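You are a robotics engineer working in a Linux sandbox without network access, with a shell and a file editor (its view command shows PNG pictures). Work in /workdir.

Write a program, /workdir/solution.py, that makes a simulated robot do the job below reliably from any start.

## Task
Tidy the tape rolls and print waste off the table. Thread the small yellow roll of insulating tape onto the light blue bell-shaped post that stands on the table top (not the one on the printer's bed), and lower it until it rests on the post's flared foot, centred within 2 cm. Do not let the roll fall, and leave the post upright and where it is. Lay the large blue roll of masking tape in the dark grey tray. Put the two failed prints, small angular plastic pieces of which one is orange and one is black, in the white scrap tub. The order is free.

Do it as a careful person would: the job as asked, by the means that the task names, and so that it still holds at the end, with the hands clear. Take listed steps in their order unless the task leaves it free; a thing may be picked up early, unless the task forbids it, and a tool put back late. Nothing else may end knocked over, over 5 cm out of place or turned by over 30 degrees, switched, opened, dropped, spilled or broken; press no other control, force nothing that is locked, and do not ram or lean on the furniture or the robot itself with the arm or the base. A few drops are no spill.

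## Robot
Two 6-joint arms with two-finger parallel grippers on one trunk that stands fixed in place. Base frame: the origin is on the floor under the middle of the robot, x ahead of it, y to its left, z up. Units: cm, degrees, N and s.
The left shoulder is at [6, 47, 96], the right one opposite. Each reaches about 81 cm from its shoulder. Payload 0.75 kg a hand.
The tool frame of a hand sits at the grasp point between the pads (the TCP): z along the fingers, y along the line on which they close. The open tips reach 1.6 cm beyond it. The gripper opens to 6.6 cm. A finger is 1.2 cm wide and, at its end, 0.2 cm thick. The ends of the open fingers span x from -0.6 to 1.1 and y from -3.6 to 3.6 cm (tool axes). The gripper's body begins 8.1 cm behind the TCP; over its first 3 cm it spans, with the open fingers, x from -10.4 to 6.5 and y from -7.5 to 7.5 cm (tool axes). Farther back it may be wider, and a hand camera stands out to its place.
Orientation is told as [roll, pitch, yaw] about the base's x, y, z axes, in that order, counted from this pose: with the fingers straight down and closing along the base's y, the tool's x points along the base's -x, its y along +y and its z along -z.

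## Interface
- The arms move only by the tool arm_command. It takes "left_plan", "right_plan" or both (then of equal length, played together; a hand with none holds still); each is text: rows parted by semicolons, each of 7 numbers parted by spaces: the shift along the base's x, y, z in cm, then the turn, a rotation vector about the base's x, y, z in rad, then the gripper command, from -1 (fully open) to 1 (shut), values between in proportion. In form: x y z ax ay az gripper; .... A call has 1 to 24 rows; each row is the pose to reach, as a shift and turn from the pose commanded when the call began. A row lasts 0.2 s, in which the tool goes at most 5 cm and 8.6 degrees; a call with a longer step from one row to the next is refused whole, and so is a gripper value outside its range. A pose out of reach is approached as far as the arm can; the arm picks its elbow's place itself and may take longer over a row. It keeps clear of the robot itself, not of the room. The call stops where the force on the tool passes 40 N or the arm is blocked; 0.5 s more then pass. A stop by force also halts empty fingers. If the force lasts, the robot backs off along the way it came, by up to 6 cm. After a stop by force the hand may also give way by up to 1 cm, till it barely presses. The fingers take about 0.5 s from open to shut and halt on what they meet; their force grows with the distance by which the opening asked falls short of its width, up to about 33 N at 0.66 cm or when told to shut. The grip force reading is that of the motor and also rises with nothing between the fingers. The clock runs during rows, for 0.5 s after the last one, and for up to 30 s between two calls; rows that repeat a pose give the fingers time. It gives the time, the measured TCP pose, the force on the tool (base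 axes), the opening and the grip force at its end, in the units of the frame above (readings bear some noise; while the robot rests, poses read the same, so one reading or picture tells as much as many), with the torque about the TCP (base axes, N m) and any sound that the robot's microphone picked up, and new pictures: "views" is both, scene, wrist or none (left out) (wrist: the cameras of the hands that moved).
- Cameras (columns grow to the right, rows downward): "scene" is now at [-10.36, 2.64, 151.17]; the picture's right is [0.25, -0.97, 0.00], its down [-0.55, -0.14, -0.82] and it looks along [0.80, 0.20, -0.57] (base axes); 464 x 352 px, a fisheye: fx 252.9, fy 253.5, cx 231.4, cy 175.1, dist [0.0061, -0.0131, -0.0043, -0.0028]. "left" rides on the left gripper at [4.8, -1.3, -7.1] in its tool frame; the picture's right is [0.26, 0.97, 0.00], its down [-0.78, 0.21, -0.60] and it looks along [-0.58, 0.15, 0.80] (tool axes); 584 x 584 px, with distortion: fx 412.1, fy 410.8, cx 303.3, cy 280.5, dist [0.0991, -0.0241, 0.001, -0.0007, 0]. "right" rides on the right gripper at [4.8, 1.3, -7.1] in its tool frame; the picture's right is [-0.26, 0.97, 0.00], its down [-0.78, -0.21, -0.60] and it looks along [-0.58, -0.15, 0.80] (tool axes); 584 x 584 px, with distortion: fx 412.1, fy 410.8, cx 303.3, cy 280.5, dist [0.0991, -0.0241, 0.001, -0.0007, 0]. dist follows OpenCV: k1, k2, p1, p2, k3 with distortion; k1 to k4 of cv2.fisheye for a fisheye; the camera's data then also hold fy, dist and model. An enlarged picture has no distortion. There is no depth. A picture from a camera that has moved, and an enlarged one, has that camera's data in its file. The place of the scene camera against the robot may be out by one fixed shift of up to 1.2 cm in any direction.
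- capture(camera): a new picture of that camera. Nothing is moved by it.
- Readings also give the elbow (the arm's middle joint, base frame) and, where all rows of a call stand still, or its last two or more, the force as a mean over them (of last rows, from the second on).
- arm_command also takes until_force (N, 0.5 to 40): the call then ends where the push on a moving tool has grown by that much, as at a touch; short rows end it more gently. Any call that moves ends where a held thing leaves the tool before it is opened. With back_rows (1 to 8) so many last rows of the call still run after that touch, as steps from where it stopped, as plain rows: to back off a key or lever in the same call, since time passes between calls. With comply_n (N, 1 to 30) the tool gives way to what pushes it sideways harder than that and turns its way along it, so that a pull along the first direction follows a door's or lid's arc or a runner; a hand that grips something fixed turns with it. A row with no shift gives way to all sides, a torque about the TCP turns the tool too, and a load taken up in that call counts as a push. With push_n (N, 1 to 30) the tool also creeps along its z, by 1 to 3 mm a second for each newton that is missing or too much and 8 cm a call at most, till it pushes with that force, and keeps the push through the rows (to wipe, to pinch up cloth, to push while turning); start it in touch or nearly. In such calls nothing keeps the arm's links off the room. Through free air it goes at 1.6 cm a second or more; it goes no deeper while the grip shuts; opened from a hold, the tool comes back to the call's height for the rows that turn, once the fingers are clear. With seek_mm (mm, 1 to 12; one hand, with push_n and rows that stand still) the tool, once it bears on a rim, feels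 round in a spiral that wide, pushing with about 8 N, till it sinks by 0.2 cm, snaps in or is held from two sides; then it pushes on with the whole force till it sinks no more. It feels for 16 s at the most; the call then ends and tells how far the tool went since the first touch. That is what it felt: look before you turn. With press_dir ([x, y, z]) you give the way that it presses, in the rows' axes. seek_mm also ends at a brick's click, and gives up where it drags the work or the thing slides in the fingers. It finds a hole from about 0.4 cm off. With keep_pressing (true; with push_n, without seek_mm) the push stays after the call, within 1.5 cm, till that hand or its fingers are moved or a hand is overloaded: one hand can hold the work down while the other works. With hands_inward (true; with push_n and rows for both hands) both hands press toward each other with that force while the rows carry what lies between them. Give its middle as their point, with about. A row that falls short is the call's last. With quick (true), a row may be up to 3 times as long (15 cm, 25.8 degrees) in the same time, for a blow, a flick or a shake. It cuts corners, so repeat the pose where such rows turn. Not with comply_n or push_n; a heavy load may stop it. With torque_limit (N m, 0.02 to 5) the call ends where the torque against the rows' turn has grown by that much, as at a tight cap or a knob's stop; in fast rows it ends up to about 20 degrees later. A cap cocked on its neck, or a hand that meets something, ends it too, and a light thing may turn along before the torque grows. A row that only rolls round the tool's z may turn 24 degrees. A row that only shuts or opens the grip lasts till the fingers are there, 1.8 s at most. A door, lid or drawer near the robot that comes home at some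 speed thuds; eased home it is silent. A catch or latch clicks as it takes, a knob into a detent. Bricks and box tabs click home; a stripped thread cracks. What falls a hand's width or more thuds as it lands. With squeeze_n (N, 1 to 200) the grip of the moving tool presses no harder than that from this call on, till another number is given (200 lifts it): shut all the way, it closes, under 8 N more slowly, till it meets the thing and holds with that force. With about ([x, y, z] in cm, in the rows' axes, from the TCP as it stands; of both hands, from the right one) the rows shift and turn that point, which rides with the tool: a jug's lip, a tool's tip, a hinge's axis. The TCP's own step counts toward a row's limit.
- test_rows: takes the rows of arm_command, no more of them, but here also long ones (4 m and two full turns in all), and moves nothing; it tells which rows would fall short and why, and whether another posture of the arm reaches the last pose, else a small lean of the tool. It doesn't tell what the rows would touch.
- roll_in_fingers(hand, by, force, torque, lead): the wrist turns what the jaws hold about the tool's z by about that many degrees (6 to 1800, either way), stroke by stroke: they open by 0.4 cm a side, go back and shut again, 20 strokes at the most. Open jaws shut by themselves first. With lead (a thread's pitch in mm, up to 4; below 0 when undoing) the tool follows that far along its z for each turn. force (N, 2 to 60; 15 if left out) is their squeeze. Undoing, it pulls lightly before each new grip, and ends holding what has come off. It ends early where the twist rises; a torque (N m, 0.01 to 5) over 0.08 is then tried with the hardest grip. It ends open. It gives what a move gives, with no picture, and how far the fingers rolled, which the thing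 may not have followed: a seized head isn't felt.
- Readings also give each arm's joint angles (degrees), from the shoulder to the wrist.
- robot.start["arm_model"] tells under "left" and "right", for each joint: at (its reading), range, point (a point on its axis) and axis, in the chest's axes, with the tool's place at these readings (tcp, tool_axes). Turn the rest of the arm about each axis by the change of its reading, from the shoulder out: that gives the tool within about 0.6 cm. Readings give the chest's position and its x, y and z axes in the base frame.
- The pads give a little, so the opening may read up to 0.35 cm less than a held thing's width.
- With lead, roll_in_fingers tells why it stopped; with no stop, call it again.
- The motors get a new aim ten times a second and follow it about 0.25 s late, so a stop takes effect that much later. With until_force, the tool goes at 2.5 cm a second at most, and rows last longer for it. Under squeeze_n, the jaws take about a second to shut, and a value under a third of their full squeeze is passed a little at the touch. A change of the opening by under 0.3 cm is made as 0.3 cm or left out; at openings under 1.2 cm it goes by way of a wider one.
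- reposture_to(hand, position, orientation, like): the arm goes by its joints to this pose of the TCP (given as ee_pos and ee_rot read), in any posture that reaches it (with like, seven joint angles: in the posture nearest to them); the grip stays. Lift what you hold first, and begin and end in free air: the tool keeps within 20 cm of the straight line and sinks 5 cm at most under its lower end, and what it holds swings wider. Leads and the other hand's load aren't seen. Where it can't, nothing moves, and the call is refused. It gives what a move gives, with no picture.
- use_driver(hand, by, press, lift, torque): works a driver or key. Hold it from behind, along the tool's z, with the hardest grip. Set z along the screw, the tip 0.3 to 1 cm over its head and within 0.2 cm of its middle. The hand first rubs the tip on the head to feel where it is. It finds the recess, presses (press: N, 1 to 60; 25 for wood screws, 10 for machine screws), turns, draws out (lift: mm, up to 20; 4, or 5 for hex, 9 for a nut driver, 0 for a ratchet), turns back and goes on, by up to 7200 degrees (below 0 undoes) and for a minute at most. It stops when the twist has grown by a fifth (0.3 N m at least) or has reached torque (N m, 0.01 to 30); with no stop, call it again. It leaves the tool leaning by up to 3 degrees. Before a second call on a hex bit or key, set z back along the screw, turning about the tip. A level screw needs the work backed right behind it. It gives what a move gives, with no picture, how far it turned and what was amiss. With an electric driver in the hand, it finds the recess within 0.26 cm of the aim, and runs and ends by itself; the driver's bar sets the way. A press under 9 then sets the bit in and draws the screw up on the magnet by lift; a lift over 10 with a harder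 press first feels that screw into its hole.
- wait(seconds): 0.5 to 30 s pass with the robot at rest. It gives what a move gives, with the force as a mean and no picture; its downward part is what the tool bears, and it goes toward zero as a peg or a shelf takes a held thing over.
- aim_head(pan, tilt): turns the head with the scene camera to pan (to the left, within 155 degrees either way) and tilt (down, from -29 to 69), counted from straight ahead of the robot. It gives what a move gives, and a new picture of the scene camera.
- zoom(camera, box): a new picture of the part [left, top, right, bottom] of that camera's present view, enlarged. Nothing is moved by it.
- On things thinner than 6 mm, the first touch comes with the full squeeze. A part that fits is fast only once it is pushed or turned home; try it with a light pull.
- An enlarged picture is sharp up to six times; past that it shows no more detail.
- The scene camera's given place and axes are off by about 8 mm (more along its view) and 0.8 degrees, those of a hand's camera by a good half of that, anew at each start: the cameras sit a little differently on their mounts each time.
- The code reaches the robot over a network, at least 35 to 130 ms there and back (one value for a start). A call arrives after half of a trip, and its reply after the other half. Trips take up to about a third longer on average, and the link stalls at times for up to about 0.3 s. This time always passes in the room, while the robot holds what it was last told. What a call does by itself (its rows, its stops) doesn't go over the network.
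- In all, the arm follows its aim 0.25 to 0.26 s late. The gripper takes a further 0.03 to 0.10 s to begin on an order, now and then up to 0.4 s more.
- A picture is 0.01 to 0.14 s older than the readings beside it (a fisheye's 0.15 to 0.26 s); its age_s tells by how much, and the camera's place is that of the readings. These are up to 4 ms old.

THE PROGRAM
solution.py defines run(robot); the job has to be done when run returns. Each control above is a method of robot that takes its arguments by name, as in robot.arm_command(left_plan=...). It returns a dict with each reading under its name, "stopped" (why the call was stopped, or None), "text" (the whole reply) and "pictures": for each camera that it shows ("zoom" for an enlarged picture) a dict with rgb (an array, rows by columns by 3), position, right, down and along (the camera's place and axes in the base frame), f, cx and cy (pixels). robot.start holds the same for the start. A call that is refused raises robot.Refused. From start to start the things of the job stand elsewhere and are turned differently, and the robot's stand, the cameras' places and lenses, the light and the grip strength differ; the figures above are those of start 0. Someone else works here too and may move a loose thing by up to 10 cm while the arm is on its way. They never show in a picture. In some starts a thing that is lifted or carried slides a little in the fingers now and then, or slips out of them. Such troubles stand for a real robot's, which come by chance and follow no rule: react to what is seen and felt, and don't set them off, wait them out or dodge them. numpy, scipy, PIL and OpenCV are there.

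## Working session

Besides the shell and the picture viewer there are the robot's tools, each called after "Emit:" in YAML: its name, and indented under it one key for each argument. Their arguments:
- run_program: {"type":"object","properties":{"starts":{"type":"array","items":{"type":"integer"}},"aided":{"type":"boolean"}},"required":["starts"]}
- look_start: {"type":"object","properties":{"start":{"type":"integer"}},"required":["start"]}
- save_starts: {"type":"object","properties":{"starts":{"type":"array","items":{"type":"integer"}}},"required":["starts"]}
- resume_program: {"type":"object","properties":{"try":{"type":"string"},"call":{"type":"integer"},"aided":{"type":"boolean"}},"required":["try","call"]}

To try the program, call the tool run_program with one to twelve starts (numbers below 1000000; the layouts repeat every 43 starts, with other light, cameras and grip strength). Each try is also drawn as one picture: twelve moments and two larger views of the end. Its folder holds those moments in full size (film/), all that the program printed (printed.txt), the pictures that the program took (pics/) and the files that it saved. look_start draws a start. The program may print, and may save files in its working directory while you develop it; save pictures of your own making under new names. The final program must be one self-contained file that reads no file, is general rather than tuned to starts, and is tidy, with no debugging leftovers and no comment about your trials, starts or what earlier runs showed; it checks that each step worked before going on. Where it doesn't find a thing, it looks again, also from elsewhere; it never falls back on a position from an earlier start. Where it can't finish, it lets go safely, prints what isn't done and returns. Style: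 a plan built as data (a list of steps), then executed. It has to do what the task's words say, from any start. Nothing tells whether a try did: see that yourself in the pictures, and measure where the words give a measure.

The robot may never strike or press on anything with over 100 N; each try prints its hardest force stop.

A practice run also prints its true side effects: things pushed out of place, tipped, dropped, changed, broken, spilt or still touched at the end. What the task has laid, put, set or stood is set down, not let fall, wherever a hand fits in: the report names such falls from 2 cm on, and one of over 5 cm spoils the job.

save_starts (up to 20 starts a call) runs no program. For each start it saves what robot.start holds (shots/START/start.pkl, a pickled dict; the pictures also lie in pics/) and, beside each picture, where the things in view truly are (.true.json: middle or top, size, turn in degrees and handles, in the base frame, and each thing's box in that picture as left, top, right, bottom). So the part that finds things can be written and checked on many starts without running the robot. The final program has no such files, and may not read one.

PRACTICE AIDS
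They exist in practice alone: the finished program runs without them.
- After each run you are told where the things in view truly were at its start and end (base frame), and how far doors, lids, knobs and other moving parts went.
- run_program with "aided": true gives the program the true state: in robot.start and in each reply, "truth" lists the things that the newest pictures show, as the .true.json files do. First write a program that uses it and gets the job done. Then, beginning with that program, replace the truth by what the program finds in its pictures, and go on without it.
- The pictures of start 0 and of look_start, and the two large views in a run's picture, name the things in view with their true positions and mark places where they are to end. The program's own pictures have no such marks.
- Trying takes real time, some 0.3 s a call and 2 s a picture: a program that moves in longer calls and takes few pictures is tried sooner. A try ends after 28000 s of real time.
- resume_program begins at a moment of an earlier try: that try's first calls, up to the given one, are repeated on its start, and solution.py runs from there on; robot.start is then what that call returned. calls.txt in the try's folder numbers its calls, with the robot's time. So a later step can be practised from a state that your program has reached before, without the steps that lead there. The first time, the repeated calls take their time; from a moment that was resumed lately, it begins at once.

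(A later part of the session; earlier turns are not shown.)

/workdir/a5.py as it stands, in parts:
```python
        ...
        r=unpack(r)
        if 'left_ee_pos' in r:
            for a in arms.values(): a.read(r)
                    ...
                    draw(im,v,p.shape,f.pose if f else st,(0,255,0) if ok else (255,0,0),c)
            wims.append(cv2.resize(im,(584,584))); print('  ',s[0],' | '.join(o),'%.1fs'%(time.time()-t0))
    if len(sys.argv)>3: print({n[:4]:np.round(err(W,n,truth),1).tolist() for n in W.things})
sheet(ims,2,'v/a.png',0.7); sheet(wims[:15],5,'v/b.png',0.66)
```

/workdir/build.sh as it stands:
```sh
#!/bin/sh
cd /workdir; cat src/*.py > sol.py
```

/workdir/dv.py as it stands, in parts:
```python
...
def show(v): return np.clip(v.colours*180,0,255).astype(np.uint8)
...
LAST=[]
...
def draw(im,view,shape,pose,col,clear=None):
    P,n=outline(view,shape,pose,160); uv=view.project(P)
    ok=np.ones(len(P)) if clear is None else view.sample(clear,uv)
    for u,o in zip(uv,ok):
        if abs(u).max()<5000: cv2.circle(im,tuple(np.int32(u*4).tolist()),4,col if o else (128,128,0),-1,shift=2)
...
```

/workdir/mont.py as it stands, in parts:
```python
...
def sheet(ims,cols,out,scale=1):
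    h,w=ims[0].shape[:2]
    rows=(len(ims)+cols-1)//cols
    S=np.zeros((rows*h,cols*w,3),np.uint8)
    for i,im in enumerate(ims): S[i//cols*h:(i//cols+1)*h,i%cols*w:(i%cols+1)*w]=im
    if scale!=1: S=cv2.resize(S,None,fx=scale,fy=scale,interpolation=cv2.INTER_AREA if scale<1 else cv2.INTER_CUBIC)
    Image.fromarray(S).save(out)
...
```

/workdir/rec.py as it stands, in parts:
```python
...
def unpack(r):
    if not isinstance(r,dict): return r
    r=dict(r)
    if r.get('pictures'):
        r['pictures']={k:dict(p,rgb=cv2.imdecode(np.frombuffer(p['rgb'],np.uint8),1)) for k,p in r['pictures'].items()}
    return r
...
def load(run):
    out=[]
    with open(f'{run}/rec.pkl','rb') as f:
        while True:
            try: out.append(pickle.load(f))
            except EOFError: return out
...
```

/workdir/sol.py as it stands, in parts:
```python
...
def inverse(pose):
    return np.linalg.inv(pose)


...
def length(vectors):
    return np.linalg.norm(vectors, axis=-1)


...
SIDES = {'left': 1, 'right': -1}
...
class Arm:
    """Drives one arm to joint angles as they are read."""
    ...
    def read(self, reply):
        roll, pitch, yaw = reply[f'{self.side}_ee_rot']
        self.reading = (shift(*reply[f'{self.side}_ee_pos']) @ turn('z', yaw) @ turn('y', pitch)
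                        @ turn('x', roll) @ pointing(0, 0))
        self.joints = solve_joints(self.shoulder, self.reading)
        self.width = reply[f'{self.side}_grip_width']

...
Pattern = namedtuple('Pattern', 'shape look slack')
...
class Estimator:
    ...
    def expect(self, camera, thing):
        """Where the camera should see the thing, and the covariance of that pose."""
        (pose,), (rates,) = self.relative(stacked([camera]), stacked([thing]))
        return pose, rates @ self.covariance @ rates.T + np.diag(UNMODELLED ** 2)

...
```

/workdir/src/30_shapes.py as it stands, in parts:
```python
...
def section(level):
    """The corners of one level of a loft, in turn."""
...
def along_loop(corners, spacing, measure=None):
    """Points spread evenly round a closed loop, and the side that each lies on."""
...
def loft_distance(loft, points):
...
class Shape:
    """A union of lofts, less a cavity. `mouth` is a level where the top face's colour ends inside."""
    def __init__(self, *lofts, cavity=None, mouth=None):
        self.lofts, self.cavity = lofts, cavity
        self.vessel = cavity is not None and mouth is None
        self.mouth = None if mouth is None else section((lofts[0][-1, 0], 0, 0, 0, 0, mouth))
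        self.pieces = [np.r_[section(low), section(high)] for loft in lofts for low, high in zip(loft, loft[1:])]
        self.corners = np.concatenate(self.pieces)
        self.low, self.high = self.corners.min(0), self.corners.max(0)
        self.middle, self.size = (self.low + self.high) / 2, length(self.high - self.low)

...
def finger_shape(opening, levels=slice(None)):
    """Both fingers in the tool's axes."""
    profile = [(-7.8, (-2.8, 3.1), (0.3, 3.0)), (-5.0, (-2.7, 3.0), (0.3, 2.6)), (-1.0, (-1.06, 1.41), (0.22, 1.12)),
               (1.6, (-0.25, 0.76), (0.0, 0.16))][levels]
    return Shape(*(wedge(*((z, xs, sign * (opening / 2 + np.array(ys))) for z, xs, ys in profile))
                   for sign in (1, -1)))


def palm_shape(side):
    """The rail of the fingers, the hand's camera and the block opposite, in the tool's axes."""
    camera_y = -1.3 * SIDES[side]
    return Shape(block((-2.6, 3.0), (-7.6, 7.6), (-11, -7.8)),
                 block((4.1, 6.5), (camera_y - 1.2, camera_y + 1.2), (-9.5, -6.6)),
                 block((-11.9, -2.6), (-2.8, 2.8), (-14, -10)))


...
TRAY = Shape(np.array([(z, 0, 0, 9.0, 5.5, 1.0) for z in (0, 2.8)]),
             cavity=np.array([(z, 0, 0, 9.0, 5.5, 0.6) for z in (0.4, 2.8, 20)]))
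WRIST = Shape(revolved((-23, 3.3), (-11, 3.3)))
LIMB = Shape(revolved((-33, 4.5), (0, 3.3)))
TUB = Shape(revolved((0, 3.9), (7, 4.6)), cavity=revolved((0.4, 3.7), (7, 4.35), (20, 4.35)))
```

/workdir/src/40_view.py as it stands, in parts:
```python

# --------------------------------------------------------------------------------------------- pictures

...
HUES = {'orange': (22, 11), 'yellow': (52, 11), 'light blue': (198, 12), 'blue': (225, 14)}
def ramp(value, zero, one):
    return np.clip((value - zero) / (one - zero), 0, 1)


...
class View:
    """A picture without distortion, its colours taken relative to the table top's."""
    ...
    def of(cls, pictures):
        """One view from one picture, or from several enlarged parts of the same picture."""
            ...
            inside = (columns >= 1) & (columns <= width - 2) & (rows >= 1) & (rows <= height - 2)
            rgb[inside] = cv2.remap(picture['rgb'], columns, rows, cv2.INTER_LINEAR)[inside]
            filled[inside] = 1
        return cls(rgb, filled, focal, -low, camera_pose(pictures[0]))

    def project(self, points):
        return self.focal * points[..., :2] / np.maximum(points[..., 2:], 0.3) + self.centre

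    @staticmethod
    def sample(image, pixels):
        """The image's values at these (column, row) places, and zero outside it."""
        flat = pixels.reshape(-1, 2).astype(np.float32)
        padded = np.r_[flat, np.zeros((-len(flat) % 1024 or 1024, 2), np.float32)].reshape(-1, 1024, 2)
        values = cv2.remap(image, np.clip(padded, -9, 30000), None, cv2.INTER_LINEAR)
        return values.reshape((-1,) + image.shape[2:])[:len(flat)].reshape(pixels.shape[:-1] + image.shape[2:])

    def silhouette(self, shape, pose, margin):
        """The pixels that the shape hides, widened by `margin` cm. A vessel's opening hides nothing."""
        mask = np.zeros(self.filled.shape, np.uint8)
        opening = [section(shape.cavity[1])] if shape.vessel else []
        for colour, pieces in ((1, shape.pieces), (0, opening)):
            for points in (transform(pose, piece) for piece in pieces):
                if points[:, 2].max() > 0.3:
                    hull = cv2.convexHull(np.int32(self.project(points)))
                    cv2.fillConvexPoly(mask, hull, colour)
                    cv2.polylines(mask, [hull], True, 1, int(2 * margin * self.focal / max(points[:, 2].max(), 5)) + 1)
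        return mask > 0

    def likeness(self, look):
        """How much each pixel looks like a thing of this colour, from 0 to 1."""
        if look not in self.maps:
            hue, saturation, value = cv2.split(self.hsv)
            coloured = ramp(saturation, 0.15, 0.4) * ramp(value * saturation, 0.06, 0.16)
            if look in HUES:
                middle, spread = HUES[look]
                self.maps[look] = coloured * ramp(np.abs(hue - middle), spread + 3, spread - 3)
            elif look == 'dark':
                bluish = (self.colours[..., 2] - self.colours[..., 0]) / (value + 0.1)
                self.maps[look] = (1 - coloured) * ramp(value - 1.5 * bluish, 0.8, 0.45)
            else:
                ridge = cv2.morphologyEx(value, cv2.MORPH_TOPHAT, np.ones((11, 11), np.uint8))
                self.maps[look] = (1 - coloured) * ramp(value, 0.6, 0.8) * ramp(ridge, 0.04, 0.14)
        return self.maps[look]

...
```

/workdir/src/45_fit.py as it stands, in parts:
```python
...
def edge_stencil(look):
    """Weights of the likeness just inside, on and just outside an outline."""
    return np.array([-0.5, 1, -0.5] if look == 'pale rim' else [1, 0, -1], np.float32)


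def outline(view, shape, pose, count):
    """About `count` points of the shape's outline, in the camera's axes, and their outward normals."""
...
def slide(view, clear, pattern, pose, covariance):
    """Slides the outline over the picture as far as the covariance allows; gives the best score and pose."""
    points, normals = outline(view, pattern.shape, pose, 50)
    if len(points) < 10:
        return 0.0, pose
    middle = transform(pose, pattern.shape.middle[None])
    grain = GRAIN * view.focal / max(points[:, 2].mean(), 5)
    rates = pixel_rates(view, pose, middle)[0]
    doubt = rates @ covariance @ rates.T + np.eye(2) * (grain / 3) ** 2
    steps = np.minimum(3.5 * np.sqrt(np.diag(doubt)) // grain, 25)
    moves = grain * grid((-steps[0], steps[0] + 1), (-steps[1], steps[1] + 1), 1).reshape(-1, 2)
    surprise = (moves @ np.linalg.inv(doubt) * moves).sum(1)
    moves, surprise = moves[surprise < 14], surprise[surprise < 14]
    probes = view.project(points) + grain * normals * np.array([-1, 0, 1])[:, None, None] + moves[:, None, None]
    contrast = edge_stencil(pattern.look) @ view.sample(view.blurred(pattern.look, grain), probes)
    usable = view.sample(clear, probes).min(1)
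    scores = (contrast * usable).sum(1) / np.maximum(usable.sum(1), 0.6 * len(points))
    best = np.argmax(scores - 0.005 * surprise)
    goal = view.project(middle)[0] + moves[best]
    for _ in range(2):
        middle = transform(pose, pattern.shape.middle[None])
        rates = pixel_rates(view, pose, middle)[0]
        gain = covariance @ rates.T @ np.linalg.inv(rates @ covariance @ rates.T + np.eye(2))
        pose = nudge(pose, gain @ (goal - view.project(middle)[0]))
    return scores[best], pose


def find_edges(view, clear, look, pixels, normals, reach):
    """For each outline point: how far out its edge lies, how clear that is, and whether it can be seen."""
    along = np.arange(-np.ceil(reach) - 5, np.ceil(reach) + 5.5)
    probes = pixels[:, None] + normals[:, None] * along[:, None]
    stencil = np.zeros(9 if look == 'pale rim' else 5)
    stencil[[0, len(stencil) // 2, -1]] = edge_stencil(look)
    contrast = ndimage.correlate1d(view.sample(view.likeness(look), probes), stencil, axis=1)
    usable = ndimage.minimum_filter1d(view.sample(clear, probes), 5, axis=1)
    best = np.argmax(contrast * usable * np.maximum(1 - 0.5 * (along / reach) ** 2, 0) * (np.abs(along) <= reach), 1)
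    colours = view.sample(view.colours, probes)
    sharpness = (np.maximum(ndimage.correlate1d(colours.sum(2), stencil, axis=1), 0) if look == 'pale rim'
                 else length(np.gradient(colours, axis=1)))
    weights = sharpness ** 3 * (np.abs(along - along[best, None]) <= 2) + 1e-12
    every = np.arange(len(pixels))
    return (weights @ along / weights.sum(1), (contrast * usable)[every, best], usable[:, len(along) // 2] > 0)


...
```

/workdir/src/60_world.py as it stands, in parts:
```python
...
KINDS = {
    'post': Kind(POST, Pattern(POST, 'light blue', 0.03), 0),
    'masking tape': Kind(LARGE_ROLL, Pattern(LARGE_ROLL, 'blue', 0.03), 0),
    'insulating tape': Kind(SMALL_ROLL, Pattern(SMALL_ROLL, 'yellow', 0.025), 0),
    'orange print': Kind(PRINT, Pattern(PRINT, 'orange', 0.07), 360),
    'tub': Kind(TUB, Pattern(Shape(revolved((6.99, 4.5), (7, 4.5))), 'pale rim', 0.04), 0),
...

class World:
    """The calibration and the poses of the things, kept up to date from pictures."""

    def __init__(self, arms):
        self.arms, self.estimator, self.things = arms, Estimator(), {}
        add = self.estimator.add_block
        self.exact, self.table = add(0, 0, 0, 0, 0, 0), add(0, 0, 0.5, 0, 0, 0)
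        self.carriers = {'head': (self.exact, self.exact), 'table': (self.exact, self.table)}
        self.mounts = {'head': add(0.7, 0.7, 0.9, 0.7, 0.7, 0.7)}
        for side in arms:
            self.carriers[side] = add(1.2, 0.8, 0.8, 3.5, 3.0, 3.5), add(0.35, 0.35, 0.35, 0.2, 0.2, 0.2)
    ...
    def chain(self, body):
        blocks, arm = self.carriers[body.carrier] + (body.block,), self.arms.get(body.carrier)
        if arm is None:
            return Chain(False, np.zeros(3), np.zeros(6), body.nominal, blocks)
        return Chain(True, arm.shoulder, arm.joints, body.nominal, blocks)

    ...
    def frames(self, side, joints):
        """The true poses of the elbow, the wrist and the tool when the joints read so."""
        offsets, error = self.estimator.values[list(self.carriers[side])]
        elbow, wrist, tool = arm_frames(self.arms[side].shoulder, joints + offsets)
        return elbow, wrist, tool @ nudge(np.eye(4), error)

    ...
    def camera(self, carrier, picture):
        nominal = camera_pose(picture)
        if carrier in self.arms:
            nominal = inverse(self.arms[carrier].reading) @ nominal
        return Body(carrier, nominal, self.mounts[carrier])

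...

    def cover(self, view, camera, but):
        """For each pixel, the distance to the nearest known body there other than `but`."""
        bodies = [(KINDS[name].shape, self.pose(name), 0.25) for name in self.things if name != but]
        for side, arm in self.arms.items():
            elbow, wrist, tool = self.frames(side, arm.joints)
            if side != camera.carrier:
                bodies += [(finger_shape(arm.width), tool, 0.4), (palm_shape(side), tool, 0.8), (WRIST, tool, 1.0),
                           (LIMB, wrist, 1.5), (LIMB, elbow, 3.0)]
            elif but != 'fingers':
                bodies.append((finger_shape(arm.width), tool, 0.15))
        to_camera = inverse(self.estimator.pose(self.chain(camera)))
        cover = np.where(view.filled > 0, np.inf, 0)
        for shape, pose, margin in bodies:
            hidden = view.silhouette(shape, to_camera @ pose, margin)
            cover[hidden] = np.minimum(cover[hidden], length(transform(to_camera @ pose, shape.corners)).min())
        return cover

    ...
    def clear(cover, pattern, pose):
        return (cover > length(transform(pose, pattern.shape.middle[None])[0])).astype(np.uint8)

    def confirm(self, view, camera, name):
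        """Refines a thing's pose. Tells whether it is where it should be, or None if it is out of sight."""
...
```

View /workdir/v/a.png

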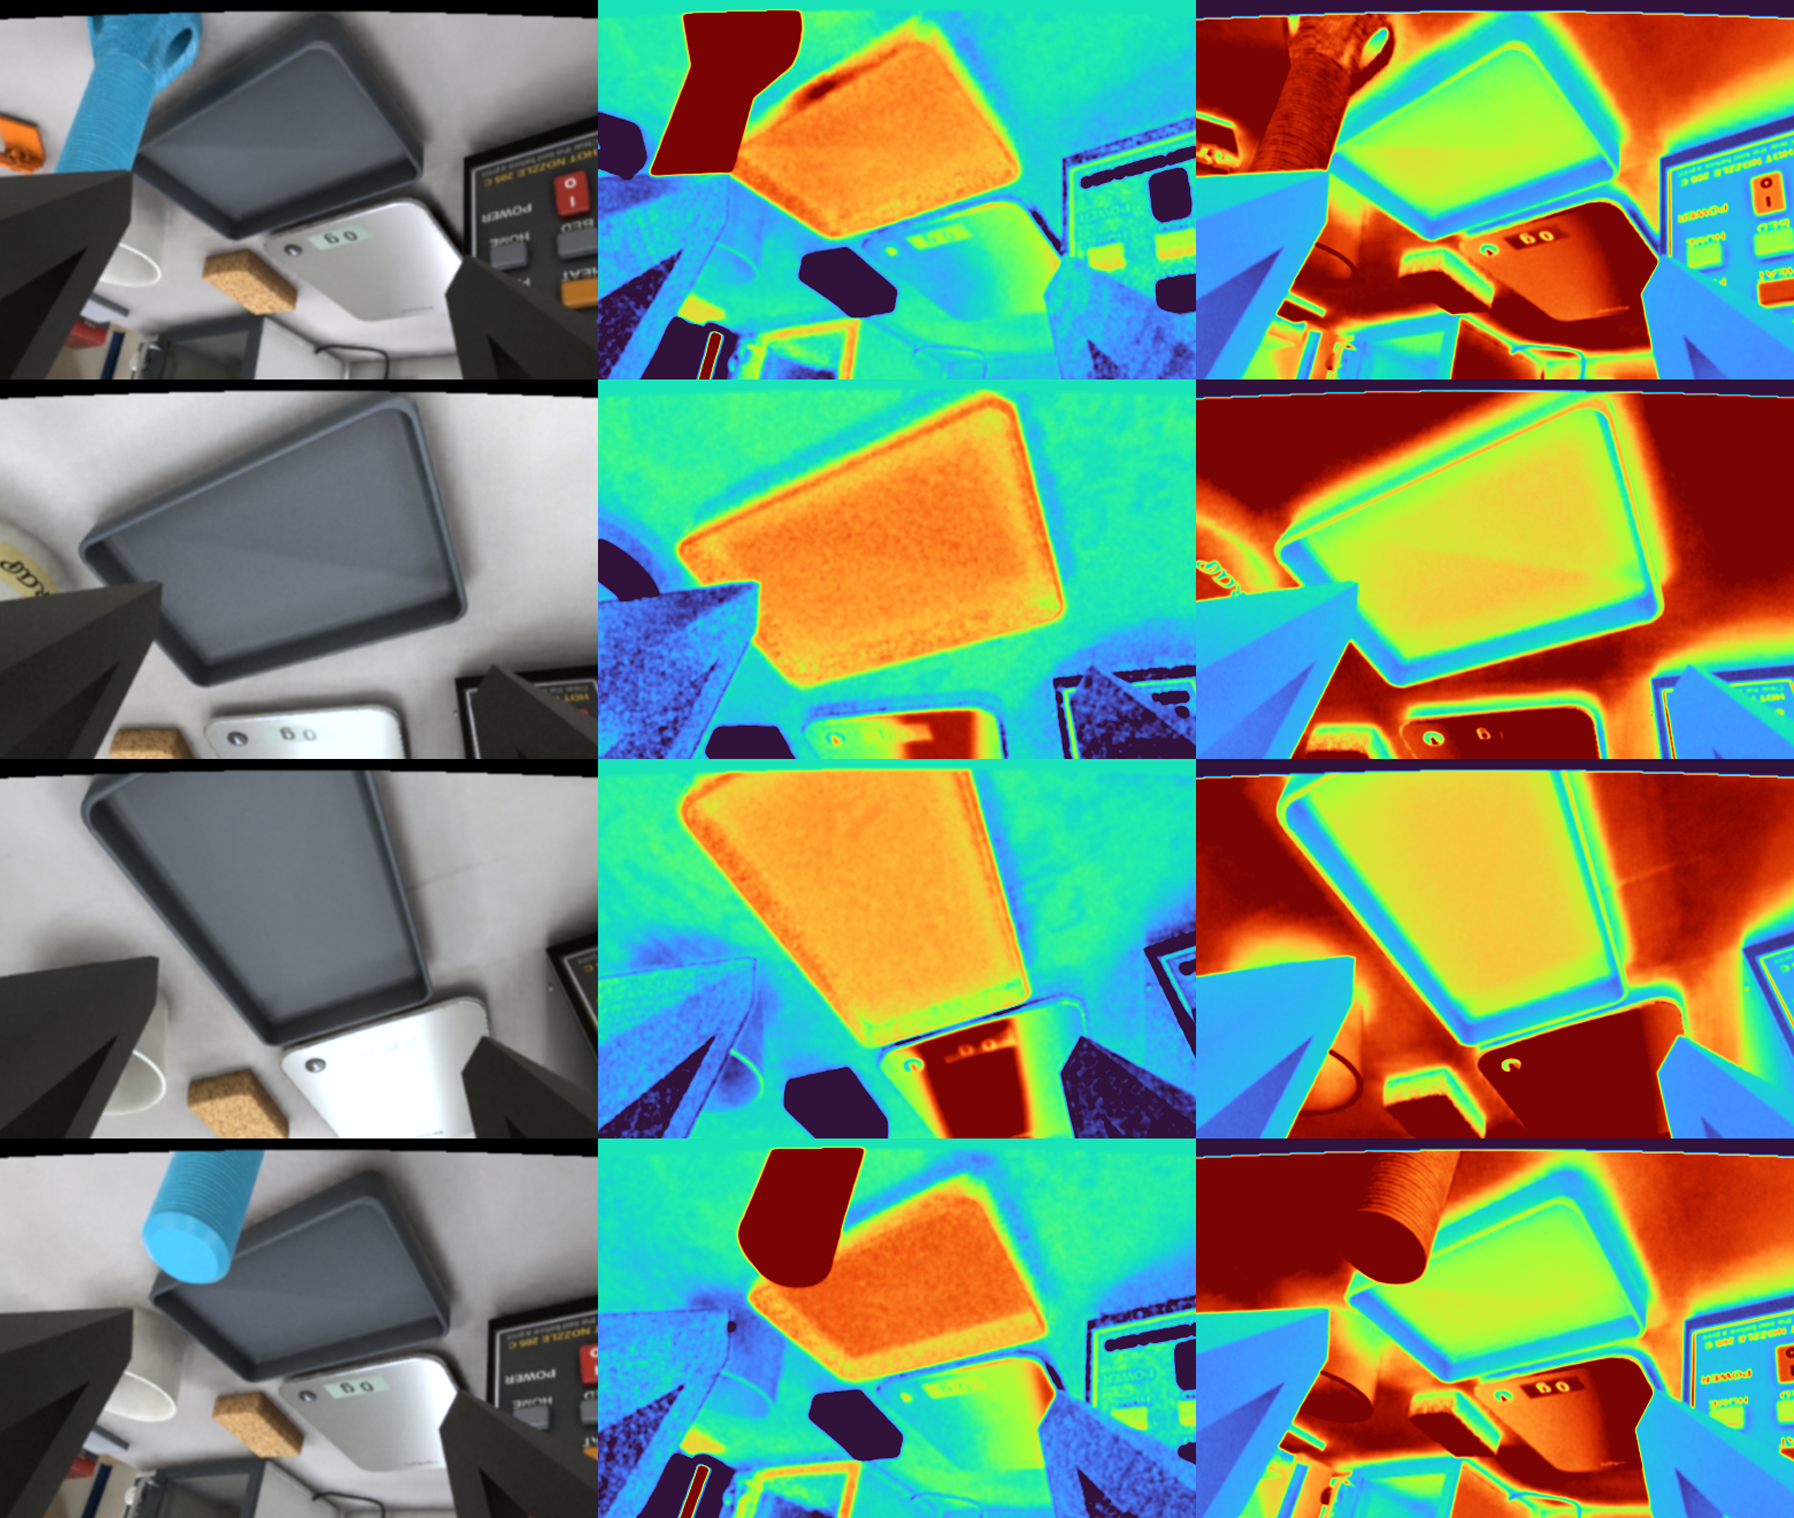

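```bash
cd /workdir; python - <<'EOF'
s=open('src/40_view.py').read()
s=s.replace('''            elif look == 'dark':
                bluish = (self.colours[..., 2] - self.colours[..., 0]) / (value + 0.1)
                self.maps[look] = (1 - coloured) * ramp(value - 1.5 * bluish, 0.8, 0.45)
''','''            elif look == 'black':
                self.maps[look] = (1 - coloured) * ramp(value - 1.5 * bluish, 0.8, 0.45)
            elif look == 'blue-grey':
                self.maps[look] = ramp(saturation, 0.45, 0.3) * ramp(value, 0.95, 0.8) * ramp(bluish, 0.03, 0.11)
''').replace('''            if look in HUES:''','''            bluish = cv2.GaussianBlur((self.colours[..., 2] - self.colours[..., 0]) / (value + 0.1), (0, 0), 0.8)
            if look in HUES:''')
old=s[s.index("    def silhouette("):s.index("    def likeness(")]
new='''    def silhouette(self, shape, pose, margin, hollow=False):
        """The pixels that the shape hides, widened by `margin` cm; if hollow, less its opening."""
        mask = np.zeros(self.filled.shape, np.uint8)
        for colour, pieces in ((1, shape.pieces), (0, [section(shape.cavity[1])] if hollow else [])):
            for points in (transform(pose, piece) for piece in pieces):
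                if points[:, 2].max() > 0.3:
                    hull = cv2.convexHull(np.int32(self.project(points)))
                    cv2.fillConvexPoly(mask, hull, colour)
                    cv2.polylines(mask, [hull], True, 1, int(2 * margin * self.focal / max(points[:, 2].max(), 5)) + 1)
        return mask > 0

'''
s=s.replace(old,new); open('src/40_view.py','w').write(s)
s=open('src/30_shapes.py').read()
s=s.replace("        self.vessel = cavity is not None and mouth is None\n","")
open('src/30_shapes.py','w').write(s)
s=open('src/60_world.py').read()
s=s.replace("'dark'","'black'").replace("Pattern(TRAY, 'black', 0.08)","Pattern(Shape(np.array([(z, 0, 0, 9.0, 5.5, 1.0) for z in (2.5, 2.75)])), 'blue-grey', 0.08)")
old=s[s.index("    def cover("):s.index("    @staticmethod\n    def clear")]
new='''    def holds(self, vessel, name):
        """Whether the thing's middle is within the walls of the tray or the tub, or above its opening."""
        middle = transform(inverse(self.pose(vessel)) @ self.pose(name), KINDS[name].shape.middle[None])
        return loft_distance(KINDS[vessel].shape.cavity, middle)[0] < 0

    def cover(self, view, camera, but):
        """For each pixel, the distance to the nearest known body there other than `but`."""
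        bodies = [(KINDS[name].shape, self.pose(name), 0.25,
                   name in VESSELS and but in self.things and self.holds(name, but))
                  for name in self.things if name != but]
        for side, arm in self.arms.items():
            elbow, wrist, tool = self.frames(side, arm.joints)
            if side != camera.carrier:
                bodies += [(finger_shape(arm.width), tool, 0.4), (palm_shape(side), tool, 0.8), (WRIST, tool, 1.0),
                           (LIMB, wrist, 1.5), (LIMB, elbow, 3.0)]
            elif but != 'fingers':
                bodies.append((finger_shape(arm.width), tool, 0.15))
        to_camera = inverse(self.estimator.pose(self.chain(camera)))
        cover = np.where(view.filled > 0, np.inf, 0)
        for shape, pose, *manner in bodies:
            hidden = view.silhouette(shape, to_camera @ pose, *manner)
            cover[hidden] = np.minimum(cover[hidden], length(transform(to_camera @ pose, shape.corners)).min())
        return cover

'''
s=s.replace(old,new).replace("\n\nclass World:","VESSELS = 'tray', 'tub'\n\n\nclass World:",1)
open('src/60_world.py','w').write(s)
s=open('a5.py').read()
s=s.replace("            wims.append(","""            for nm,lv in (('tray',TRAY.cavity[:2]),('tub',list(TUB.cavity[:2])+[TUB.lofts[0][0]])):
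                for l in lv:
                    for u in v.project(transform(W.estimator.expect(W.chain(cam),W.chain(W.things[nm]))[0],along_loop(section(l),0.6)[0])):
                        if abs(u).max()<2000: cv2.circle(im,tuple(np.int32(u*4).tolist()),3,(255,0,255),-1,shift=2)
            wims.append(""").replace("sheet(wims[:15],5,'v/b.png',0.66)","sheet(wims[:15],5,'v/b.png',0.66); sheet([w[:330,60:540] for i,w in enumerate(wims[:20]) if i%5 in(2,4)][2:8],3,'v/c.png',1.35)")
open('a5.py','w').write(s)
EOF
./build.sh; python a5.py 0 10 e | sed 's/, 0.0\]/]/g'
```

```text
runs/011_start46
post 1 1.00 | mask 1 1.00 | insu 1 0.91 | oran 1 0.99 | tub 1 1.00 | tray 1 0.68 | blac 1 0.98 5.5s
   r fing + 0.95 3 | oran + 0.99 13 | tub + 0.99 3 | tray + 0.77 2 | blac + 0.98 1 0.1s
   r fing + 1.00 1 | post + 0.99 3 | oran + 1.00 4 | tub + 1.00 0 | tray + 0.79 2 | blac + 0.99 1 0.2s
   r fing NO 0.46 1 | tub + 1.00 3 | tray + 0.73 3 0.1s
   l fing + 0.68 8 | mask + 1.00 8 | tray + 0.89 6 0.1s
   l fing + 0.90 1 | post + 1.00 3 | tub + 1.00 2 | tray + 0.82 19 0.1s
{'post': [-0.4, 0.4, 0.1], 'mask': [-0.3, 0.7, 0.2], 'insu': [-0.3, 0.5, 0.2], 'oran': [-0.4, 0.3, 0.1, 1.5], 'tub': [-0.5, 0.5, 0.1], 'tray': [-0.5, 0.5, 0.1, 0.4], 'blac': [-0.4, 0.3, 0.1, 1.2]}
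runs/011_start48
post 1 1.00 | mask 1 1.00 | insu 1 0.95 | oran 1 0.99 | tub 1 1.00 | tray 1 0.79 | blac 1 0.99 4.9s
   r fing + 0.97 7 | oran + 0.98 4 | tub + 1.00 6 | tray + 0.86 2 | blac + 1.00 3 0.1s
   r fing + 0.67 1 | oran + 0.99 2 | tub + 1.00 2 | tray + 0.96 0 | blac + 1.00 1 0.1s
   r fing + 0.62 1 | tub + 1.00 1 | tray + 0.80 4 0.1s
   l fing + 0.93 5 | mask + 1.00 1 | tray + 0.73 1 0.1s
   l fing + 0.78 1 | post + 1.00 2 | oran + 0.96 5 | tub + 1.00 3 | tray + 0.80 2 0.1s
{'post': [0.7, -0.0, -0.1], 'mask': [0.7, 0.2, -0.0], 'insu': [0.7, 0.1, -0.0], 'oran': [0.7, -0.0, -0.1, -1.7], 'tub': [0.7, -0.1, -0.1], 'tray': [0.8, 0.0, -0.1, -0.2], 'blac': [0.7, 0.0, -0.1, -1.0]}
runs/011_start52
post 1 1.00 | mask 1 1.00 | insu 1 0.90 | oran 1 1.00 | tub 1 1.00 | tray 1 0.96 | blac 1 0.98 5.9s
   r fing + 0.97 2 | oran + 0.92 3 | tub + 1.00 2 | tray + 0.91 1 | blac + 0.98 3 0.1s
   r fing + 0.98 1 | post + 1.00 1 | oran + 1.00 5 | tub + 1.00 1 | tray + 0.94 1 | blac + 0.91 3 0.2s
   r fing + 0.71 2 | tub + 1.00 1 | tray + 0.96 1 0.1s
   l fing + 0.95 3 | mask + 0.99 3 | tray + 0.95 2 0.1s
   l fing NO 0.41 5 | tray + 0.97 1 0.1s
{'post': [-0.1, 0.4, 0.2], 'mask': [-0.4, 0.5, 0.3], 'insu': [-0.2, 0.5, 0.3], 'oran': [-0.1, 0.4, 0.2, 1.1], 'tub': [-0.1, 0.5, 0.2], 'tray': [-0.1, 0.7, 0.2, 0.3], 'blac': [0.0, 0.4, 0.2, 0.9]}
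runs/011_start57
post 1 1.00 | mask 1 1.00 | insu 1 0.98 | oran 1 1.00 | tub 1 1.00 | tray 1 0.89 | blac 1 0.99 5.2s
   r fing + 0.78 1 | oran + 0.99 2 | tub + 1.00 3 | tray + 0.97 1 | blac + 0.96 1 0.1s
   r fing + 0.82 1 | post + 1.00 1 | oran + 1.00 2 | tub + 1.00 0 | tray + 0.88 3 | blac + 0.94 1 0.2s
   r fing + 0.67 1 | tub + 1.00 2 0.1s
   l fing + 0.95 5 | mask + 1.00 3 | insu + 0.94 23 | tray + 1.00 6 0.1s
   l fing + 1.00 1 | insu + 0.86 3 | tub + 1.00 2 | tray + 1.00 2 | blac + 0.90 1 0.1s
{'post': [-0.1, -0.2, 0.0], 'mask': [0.3, 0.1, 0.1], 'insu': [0.2, -0.2, 0.0], 'oran': [-0.1, -0.2, -0.0, -1.4], 'tub': [-0.2, -0.4, 0.0], 'tray': [-0.2, -0.2, -0.0, -0.1], 'blac': [-0.3, -0.3, -0.0, 0.1]}
runs/011_start58
post 1 1.00 | mask 1 1.00 | insu 1 0.93 | oran 1 0.98 | tub 0 1.00 | tray 1 0.94 | blac 1 0.98 6.6sTraceback (most recent call last):
  File "/workdir/a5.py", line 28, in <module>
    for u in v.project(transform(W.estimator.expect(W.chain(cam),W.chain(W.things[nm]))[0],along_loop(section(l),0.6)[0])):
                                                                         ~~~~~~~~^^^^
KeyError: 'tub'
```

View /workdir/v/c.png

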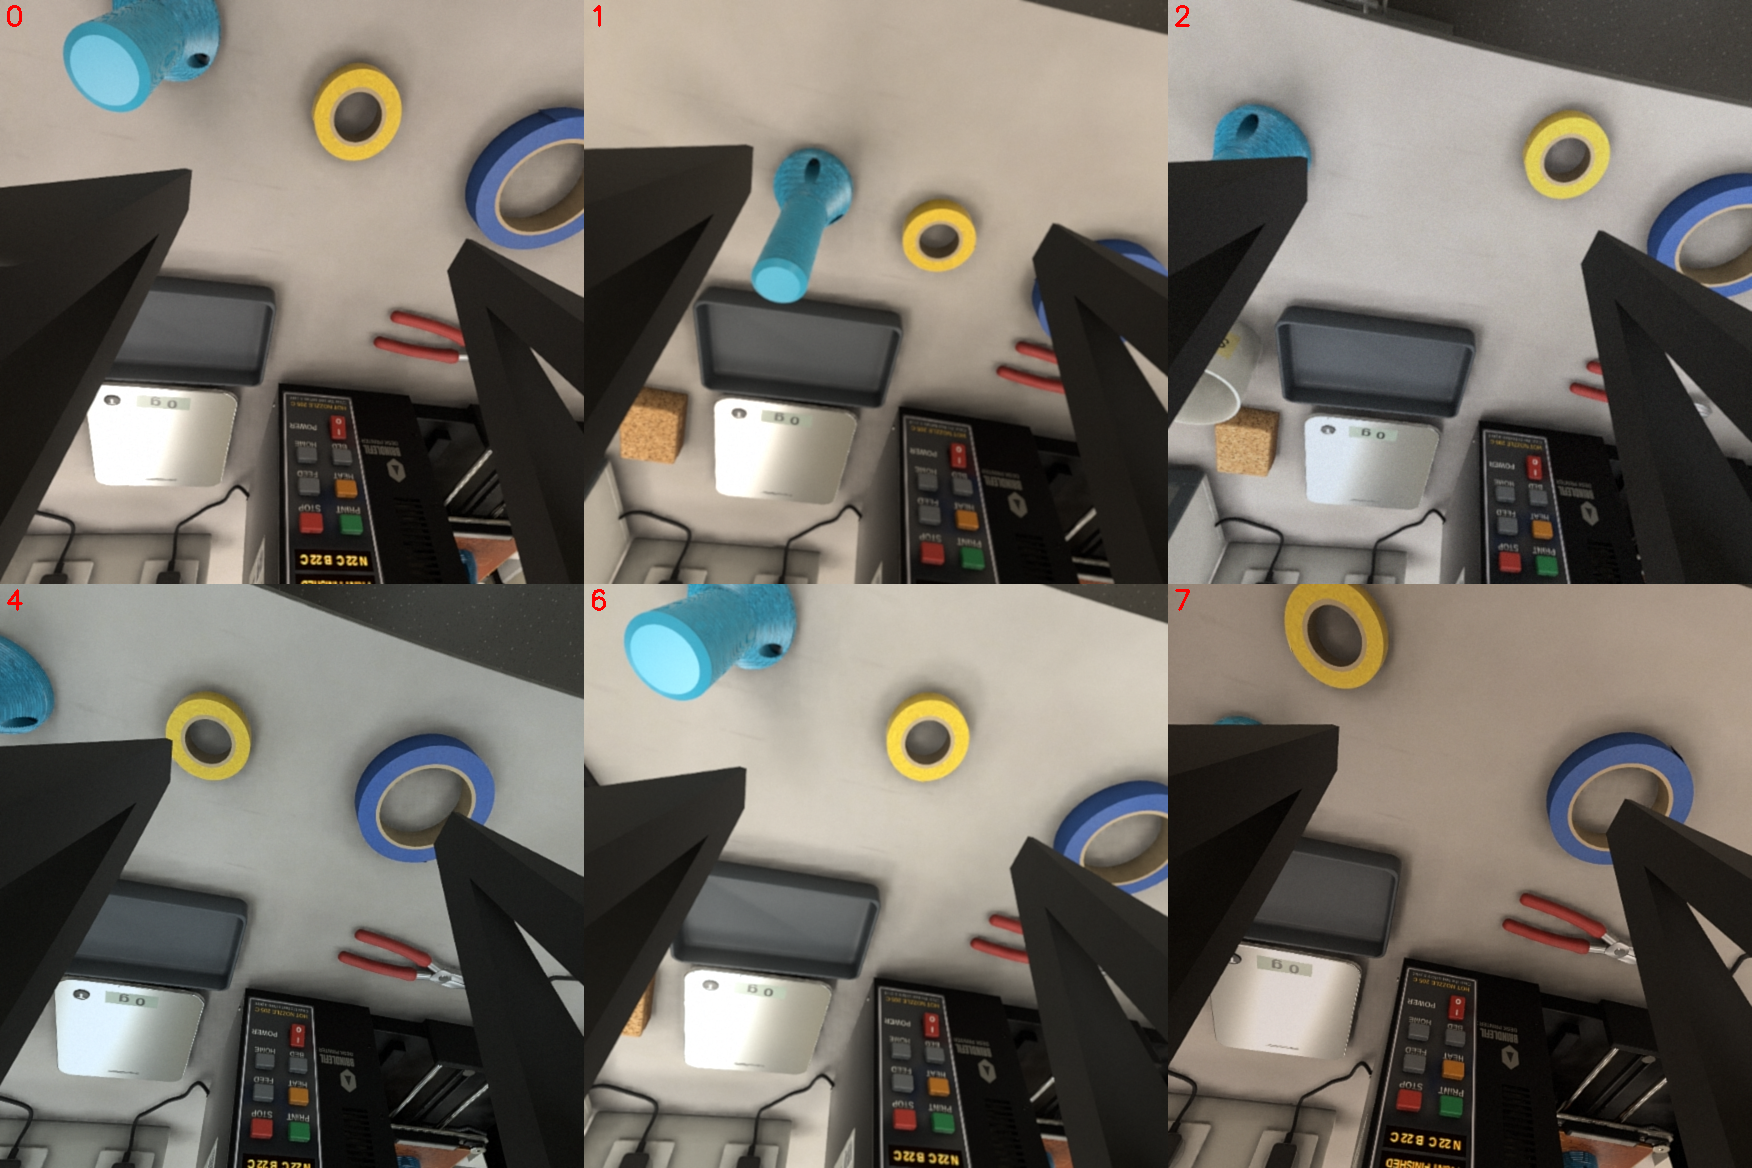

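```bash
cd /workdir; python - <<'EOF'
s=open('src/45_fit.py').read()
s=s.replace('''    """Weights of the likeness just inside, on and just outside an outline."""
    return np.array([-0.5, 1, -0.5] if look == 'pale rim' else [1, 0, -1], np.float32)
''','''    """Steps outward from an outline, and the weights of the likeness there: a ridge or a fall."""
    return (np.array([-2, 0, 2]), np.array([-0.5, 1, -0.5])) if look == 'pale rim' else (np.array([-1, 1]), np.array([1, -1]))
''')
s=s.replace('''    probes = view.project(points) + grain * normals * np.array([-1, 0, 1])[:, None, None] + moves[:, None, None]
    contrast = edge_stencil(pattern.look) @ view''','''    taps, weights = edge_stencil(pattern.look)
    probes = view.project(points) + grain * normals * taps[:, None, None] + moves[:, None, None]
    contrast = weights @ view''')
s=s.replace('''    stencil = np.zeros(9 if look == 'pale rim' else 5)
    stencil[[0, len(stencil) // 2, -1]] = edge_stencil(look)
''','''    taps, weights = edge_stencil(look)
    stencil = np.bincount(4 + 2 * taps, weights, 9)
''')
open('src/45_fit.py','w').write(s)
EOF
./build.sh; python a5.py 3 10 e | sed 's/, 0.0\]/]/g; s/ | fing//' | awk '/^runs|^post|^\{|NO/'
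```

```text
runs/011_start57
post 1 1.00 | mask 1 1.00 | insu 1 0.98 | oran 1 1.00 | tub 1 1.00 | tray 1 0.85 | blac 1 0.99 4.2s
{'post': [-0.1, -0.2, 0.0], 'mask': [0.3, 0.1, 0.1], 'insu': [0.2, -0.2, 0.0], 'oran': [-0.1, -0.2, -0.0, -1.4], 'tub': [-0.2, -0.4, 0.0], 'tray': [-0.2, -0.2, -0.0, -0.1], 'blac': [-0.3, -0.3, -0.0, 0.1]}
runs/011_start58
post 1 1.00 | mask 1 1.00 | insu 1 0.93 | oran 1 0.98 | tub 1 1.00 | tray 1 0.96 | blac 1 0.98 5.0s
   r fing NO 0.97 35 | post + 1.00 2 | oran + 0.99 9 | tub + 0.85 2 | tray + 0.75 2 0.1s
   r fing NO 0.24 25 | tub + 0.91 4 0.1s
   l fing NO 0.47 1 | tray + 0.80 8 0.1s
{'post': [-0.4, 0.6, 0.3], 'mask': [-0.9, 0.6, 0.3], 'insu': [-0.6, 0.7, 0.3], 'oran': [-0.2, 0.6, 0.2, 1.3], 'tub': [-0.4, 0.8, 0.3], 'tray': [-0.8, 0.7, 0.3, 0.9], 'blac': [-0.3, 0.5, 0.2, 1.3]}
runs/011_start59
post 1 1.00 | mask 1 1.00 | insu 1 0.93 | oran 1 0.60 | tub 1 1.00 | tray 1 0.82 | blac 1 0.98 4.8s
   r fing + 0.74 9 | post + 1.00 2 | oran NO 0.17 9 | tub + 1.00 1 | tray + 0.85 7 | blac + 0.99 1 0.1s
   r fing + 0.58 1 | post + 1.00 1 | oran NO 0.36 9 | tub + 1.00 1 | tray + 0.88 1 0.1s
   r fing NO 0.45 7 | tub + 1.00 2 | tray + 0.76 16 0.1s
{'post': [0.3, 0.2, -0.0], 'mask': [0.3, 0.3, 0.0], 'insu': [0.3, 0.3, 0.0], 'oran': [-0.2, -0.1, -0.1, 91.4], 'tub': [0.3, 0.2, -0.0], 'tray': [0.2, 0.1, -0.0, -0.1], 'blac': [0.4, 0.2, -0.1, 0.9]}
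runs/011_start69
post 1 1.00 | mask 1 1.00 | insu 1 0.91 | oran 1 0.90 | tub 1 1.00 | tray 1 0.87 | blac 1 0.95 5.0s
   r fing NO 0.53 1 | tub + 1.00 2 | tray + 0.91 2 0.1s
{'post': [0.4, -0.4, 0.3], 'mask': [0.6, -0.1, 0.3], 'insu': [0.8, -0.3, 0.3], 'oran': [0.2, -0.4, 0.2, -1.9], 'tub': [0.2, -0.8, 0.3], 'tray': [0.5, -0.6, 0.3, -1.2], 'blac': [-0.0, -0.5, 0.2, -0.5]}
runs/011_start77
post 1 1.00 | mask 1 1.00 | insu 1 0.99 | oran 1 0.97 | tub 1 1.00 | tray 1 0.79 | blac 1 0.99 4.6s
{'post': [-0.3, 0.2, -0.1], 'mask': [-0.3, 0.3, -0.1], 'insu': [-0.3, 0.2, -0.1], 'oran': [-0.5, 0.2, -0.2, -1.6], 'tub': [-0.5, 0.1, -0.1], 'tray': [-0.3, 0.2, -0.2, -0.7], 'blac': [-0.5, 0.2, -0.2, -1.2]}
runs/011_start81
post 1 1.00 | mask 1 1.00 | insu 1 0.95 | oran 1 1.00 | tub 1 1.00 | tray 1 0.86 | blac 1 0.93 4.3s
   r fing NO 0.53 1 | tub + 1.00 2 | tray + 0.92 9 0.1s
{'post': [0.0, -0.5, 0.1], 'mask': [0.2, -0.4, 0.2], 'insu': [0.1, -0.4, 0.2], 'oran': [-0.3, -0.5, 0.1, 0.1], 'tub': [-0.4, -0.8, 0.1], 'tray': [0.0, -0.8, 0.1, -0.9], 'blac': [-0.5, -0.6, 0.1, -0.0]}
runs/011_start83
post 1 1.00 | mask 1 1.00 | insu 1 0.97 | oran 1 0.96 | tub 1 1.00 | tray 1 0.81 | blac 1 0.97 3.9s
   r fing NO 0.36 56 | oran + 0.99 2 | tub + 0.98 2 | tray + 0.70 3 | blac + 0.86 1 0.1s
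{'post': [-0.1, 0.3, 0.2], 'mask': [-0.3, 0.6, 0.3], 'insu': [-0.2, 0.5, 0.3], 'oran': [-0.1, 0.5, 0.2, -1.3], 'tub': [-0.2, 0.6, 0.2], 'tray': [-0.1, 0.6, 0.2, 0.1], 'blac': [-0.1, 0.5, 0.2, -0.6]}
```

View /workdir/v/c.png

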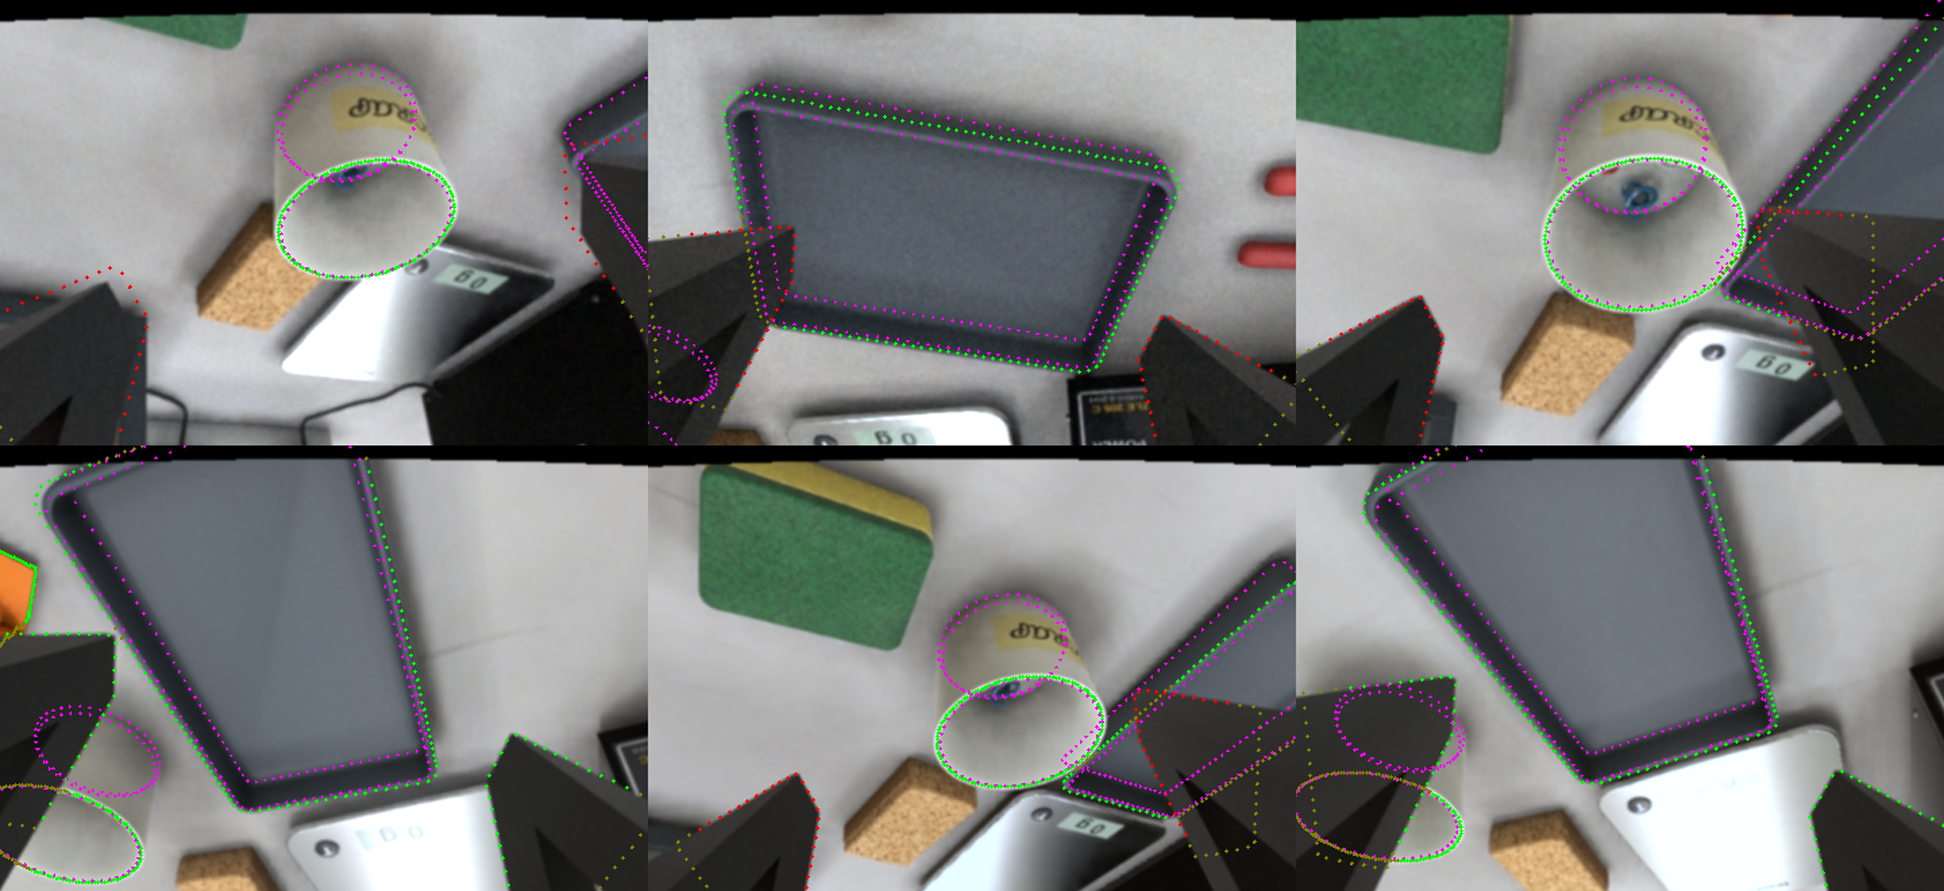

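```bash
cd /workdir; python - <<'EOF'
s=open('src/40_view.py').read()
s=s.replace('''            elif look == 'blue-grey':''','''            elif look == 'matt black':
                self.maps[look] = (1 - coloured) * ramp(value, 0.65, 0.45) * ramp(bluish, 0.1, 0.04)
            elif look == 'blue-grey':''')
open('src/40_view.py','w').write(s)
s=open('src/60_world.py').read()
s=s.replace("slice(2, None)), 'black'","slice(2, None)), 'matt black'").replace("(z, 0, 0, 9.0, 5.5, 1.0) for z in (2.5, 2.75)","(z, 0, 0, 8.7, 5.2, 1.3) for z in (2.6, 2.75)")
open('src/60_world.py','w').write(s)
s=open('src/30_shapes.py').read()
s=s.replace("(z, 0, 0, 9.0, 5.5, 1.0)","(z, 0, 0, 8.7, 5.2, 1.3)").replace("(z, 0, 0, 9.0, 5.5, 0.6) for z in (0.4,","(z, 0, 0, 8.7, 5.2, 0.9) for z in (0.3,")
open('src/30_shapes.py','w').write(s)
EOF
./build.sh; cat > a7.py <<'EOF'
from dv import *
import pickle
class RB: pass
out=[];ims=[]
def test(r,s,tag):
    rb=RB(); rb.start=r; arms={s:Arm(rb,s) for s in SIDES}; W=World(arms); v=View.of([r['pictures'][s]]); cam=W.camera(s,r['pictures'][s]); LAST.clear(); ok=W.confirm(v,cam,'fingers')
    c,p,st,ex,f=LAST[-1]; out.append((tag,ok,f.support if f else 0,f.surprise if f else 0,W.estimator.values[W.mounts[s]]))
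    if not ok or f.support<0.8:
        im=show(v); draw(im,v,p.shape,f.pose if f else st,(0,255,0) if ok else (255,0,0),c); cv2.putText(im,f'{tag} {out[-1][2]:.2f} {out[-1][3]:.0f}',(20,60),0,1,(255,0,0),2); ims.append(im[:400])
for k in range(46):
    r=pickle.load(open(f'shots/{k}/start.pkl','rb'))
    for s in SIDES: test(r,s,f'{k}{s[0]}')
V=np.array([o[4] for o in out if o[1] and o[2]>.8]); print(len(V),V.mean(0),V.std(0),np.abs(V).max(0)); print(np.percentile([o[3] for o in out if o[2]>.8],[50,90,100]))
for d in ('runs/011_start58','runs/011_start83'):
    R=load(d)
    for n,kw,r in R:
        if 'left_ee_pos' in r: last=r
        if n=='capture' and kw['camera']=='right': test(dict(last,pictures=unpack(r)['pictures']),'right',d[-2:]); print(out[-1])
print(len(ims)); sheet(ims[-15:],5,'v/a.png',0.55)
EOF
python a7.py
```

```text
87 [-0.06  0.02  0.05 -0.01 -0.31 -0.01] [0.36 0.25 0.42 0.11 0.17 0.15] [1.14 0.58 1.14 0.28 0.56 0.42]
[ 3.93  7.36 14.33]
('58', True, np.float64(0.6415094339622641), np.float64(12.798410758919982), array([-0.88, -0.05,  0.41, -0.33, -0.33,  0.55]))
('58', True, np.float64(0.6415094339622641), np.float64(12.703172343573067), array([-0.87, -0.05,  0.4 , -0.33, -0.34,  0.55]))
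('58', False, np.float64(0.34782608695652173), np.float64(6.583395487171878), array([0., 0., 0., 0., 0., 0.]))
('83', True, np.float64(1.0), np.float64(2.9487800067483643), array([ 0.35, -0.26,  0.53, -0.03,  0.06,  0.09]))
('83', True, np.float64(0.9736842105263158), np.float64(2.847577400100498), array([ 0.33, -0.25,  0.53, -0.04,  0.05,  0.12]))
('83', True, np.float64(0.868421052631579), np.float64(2.617830281508121), array([ 0.33, -0.23,  0.49, -0.05,  0.06,  0.14]))
7
```

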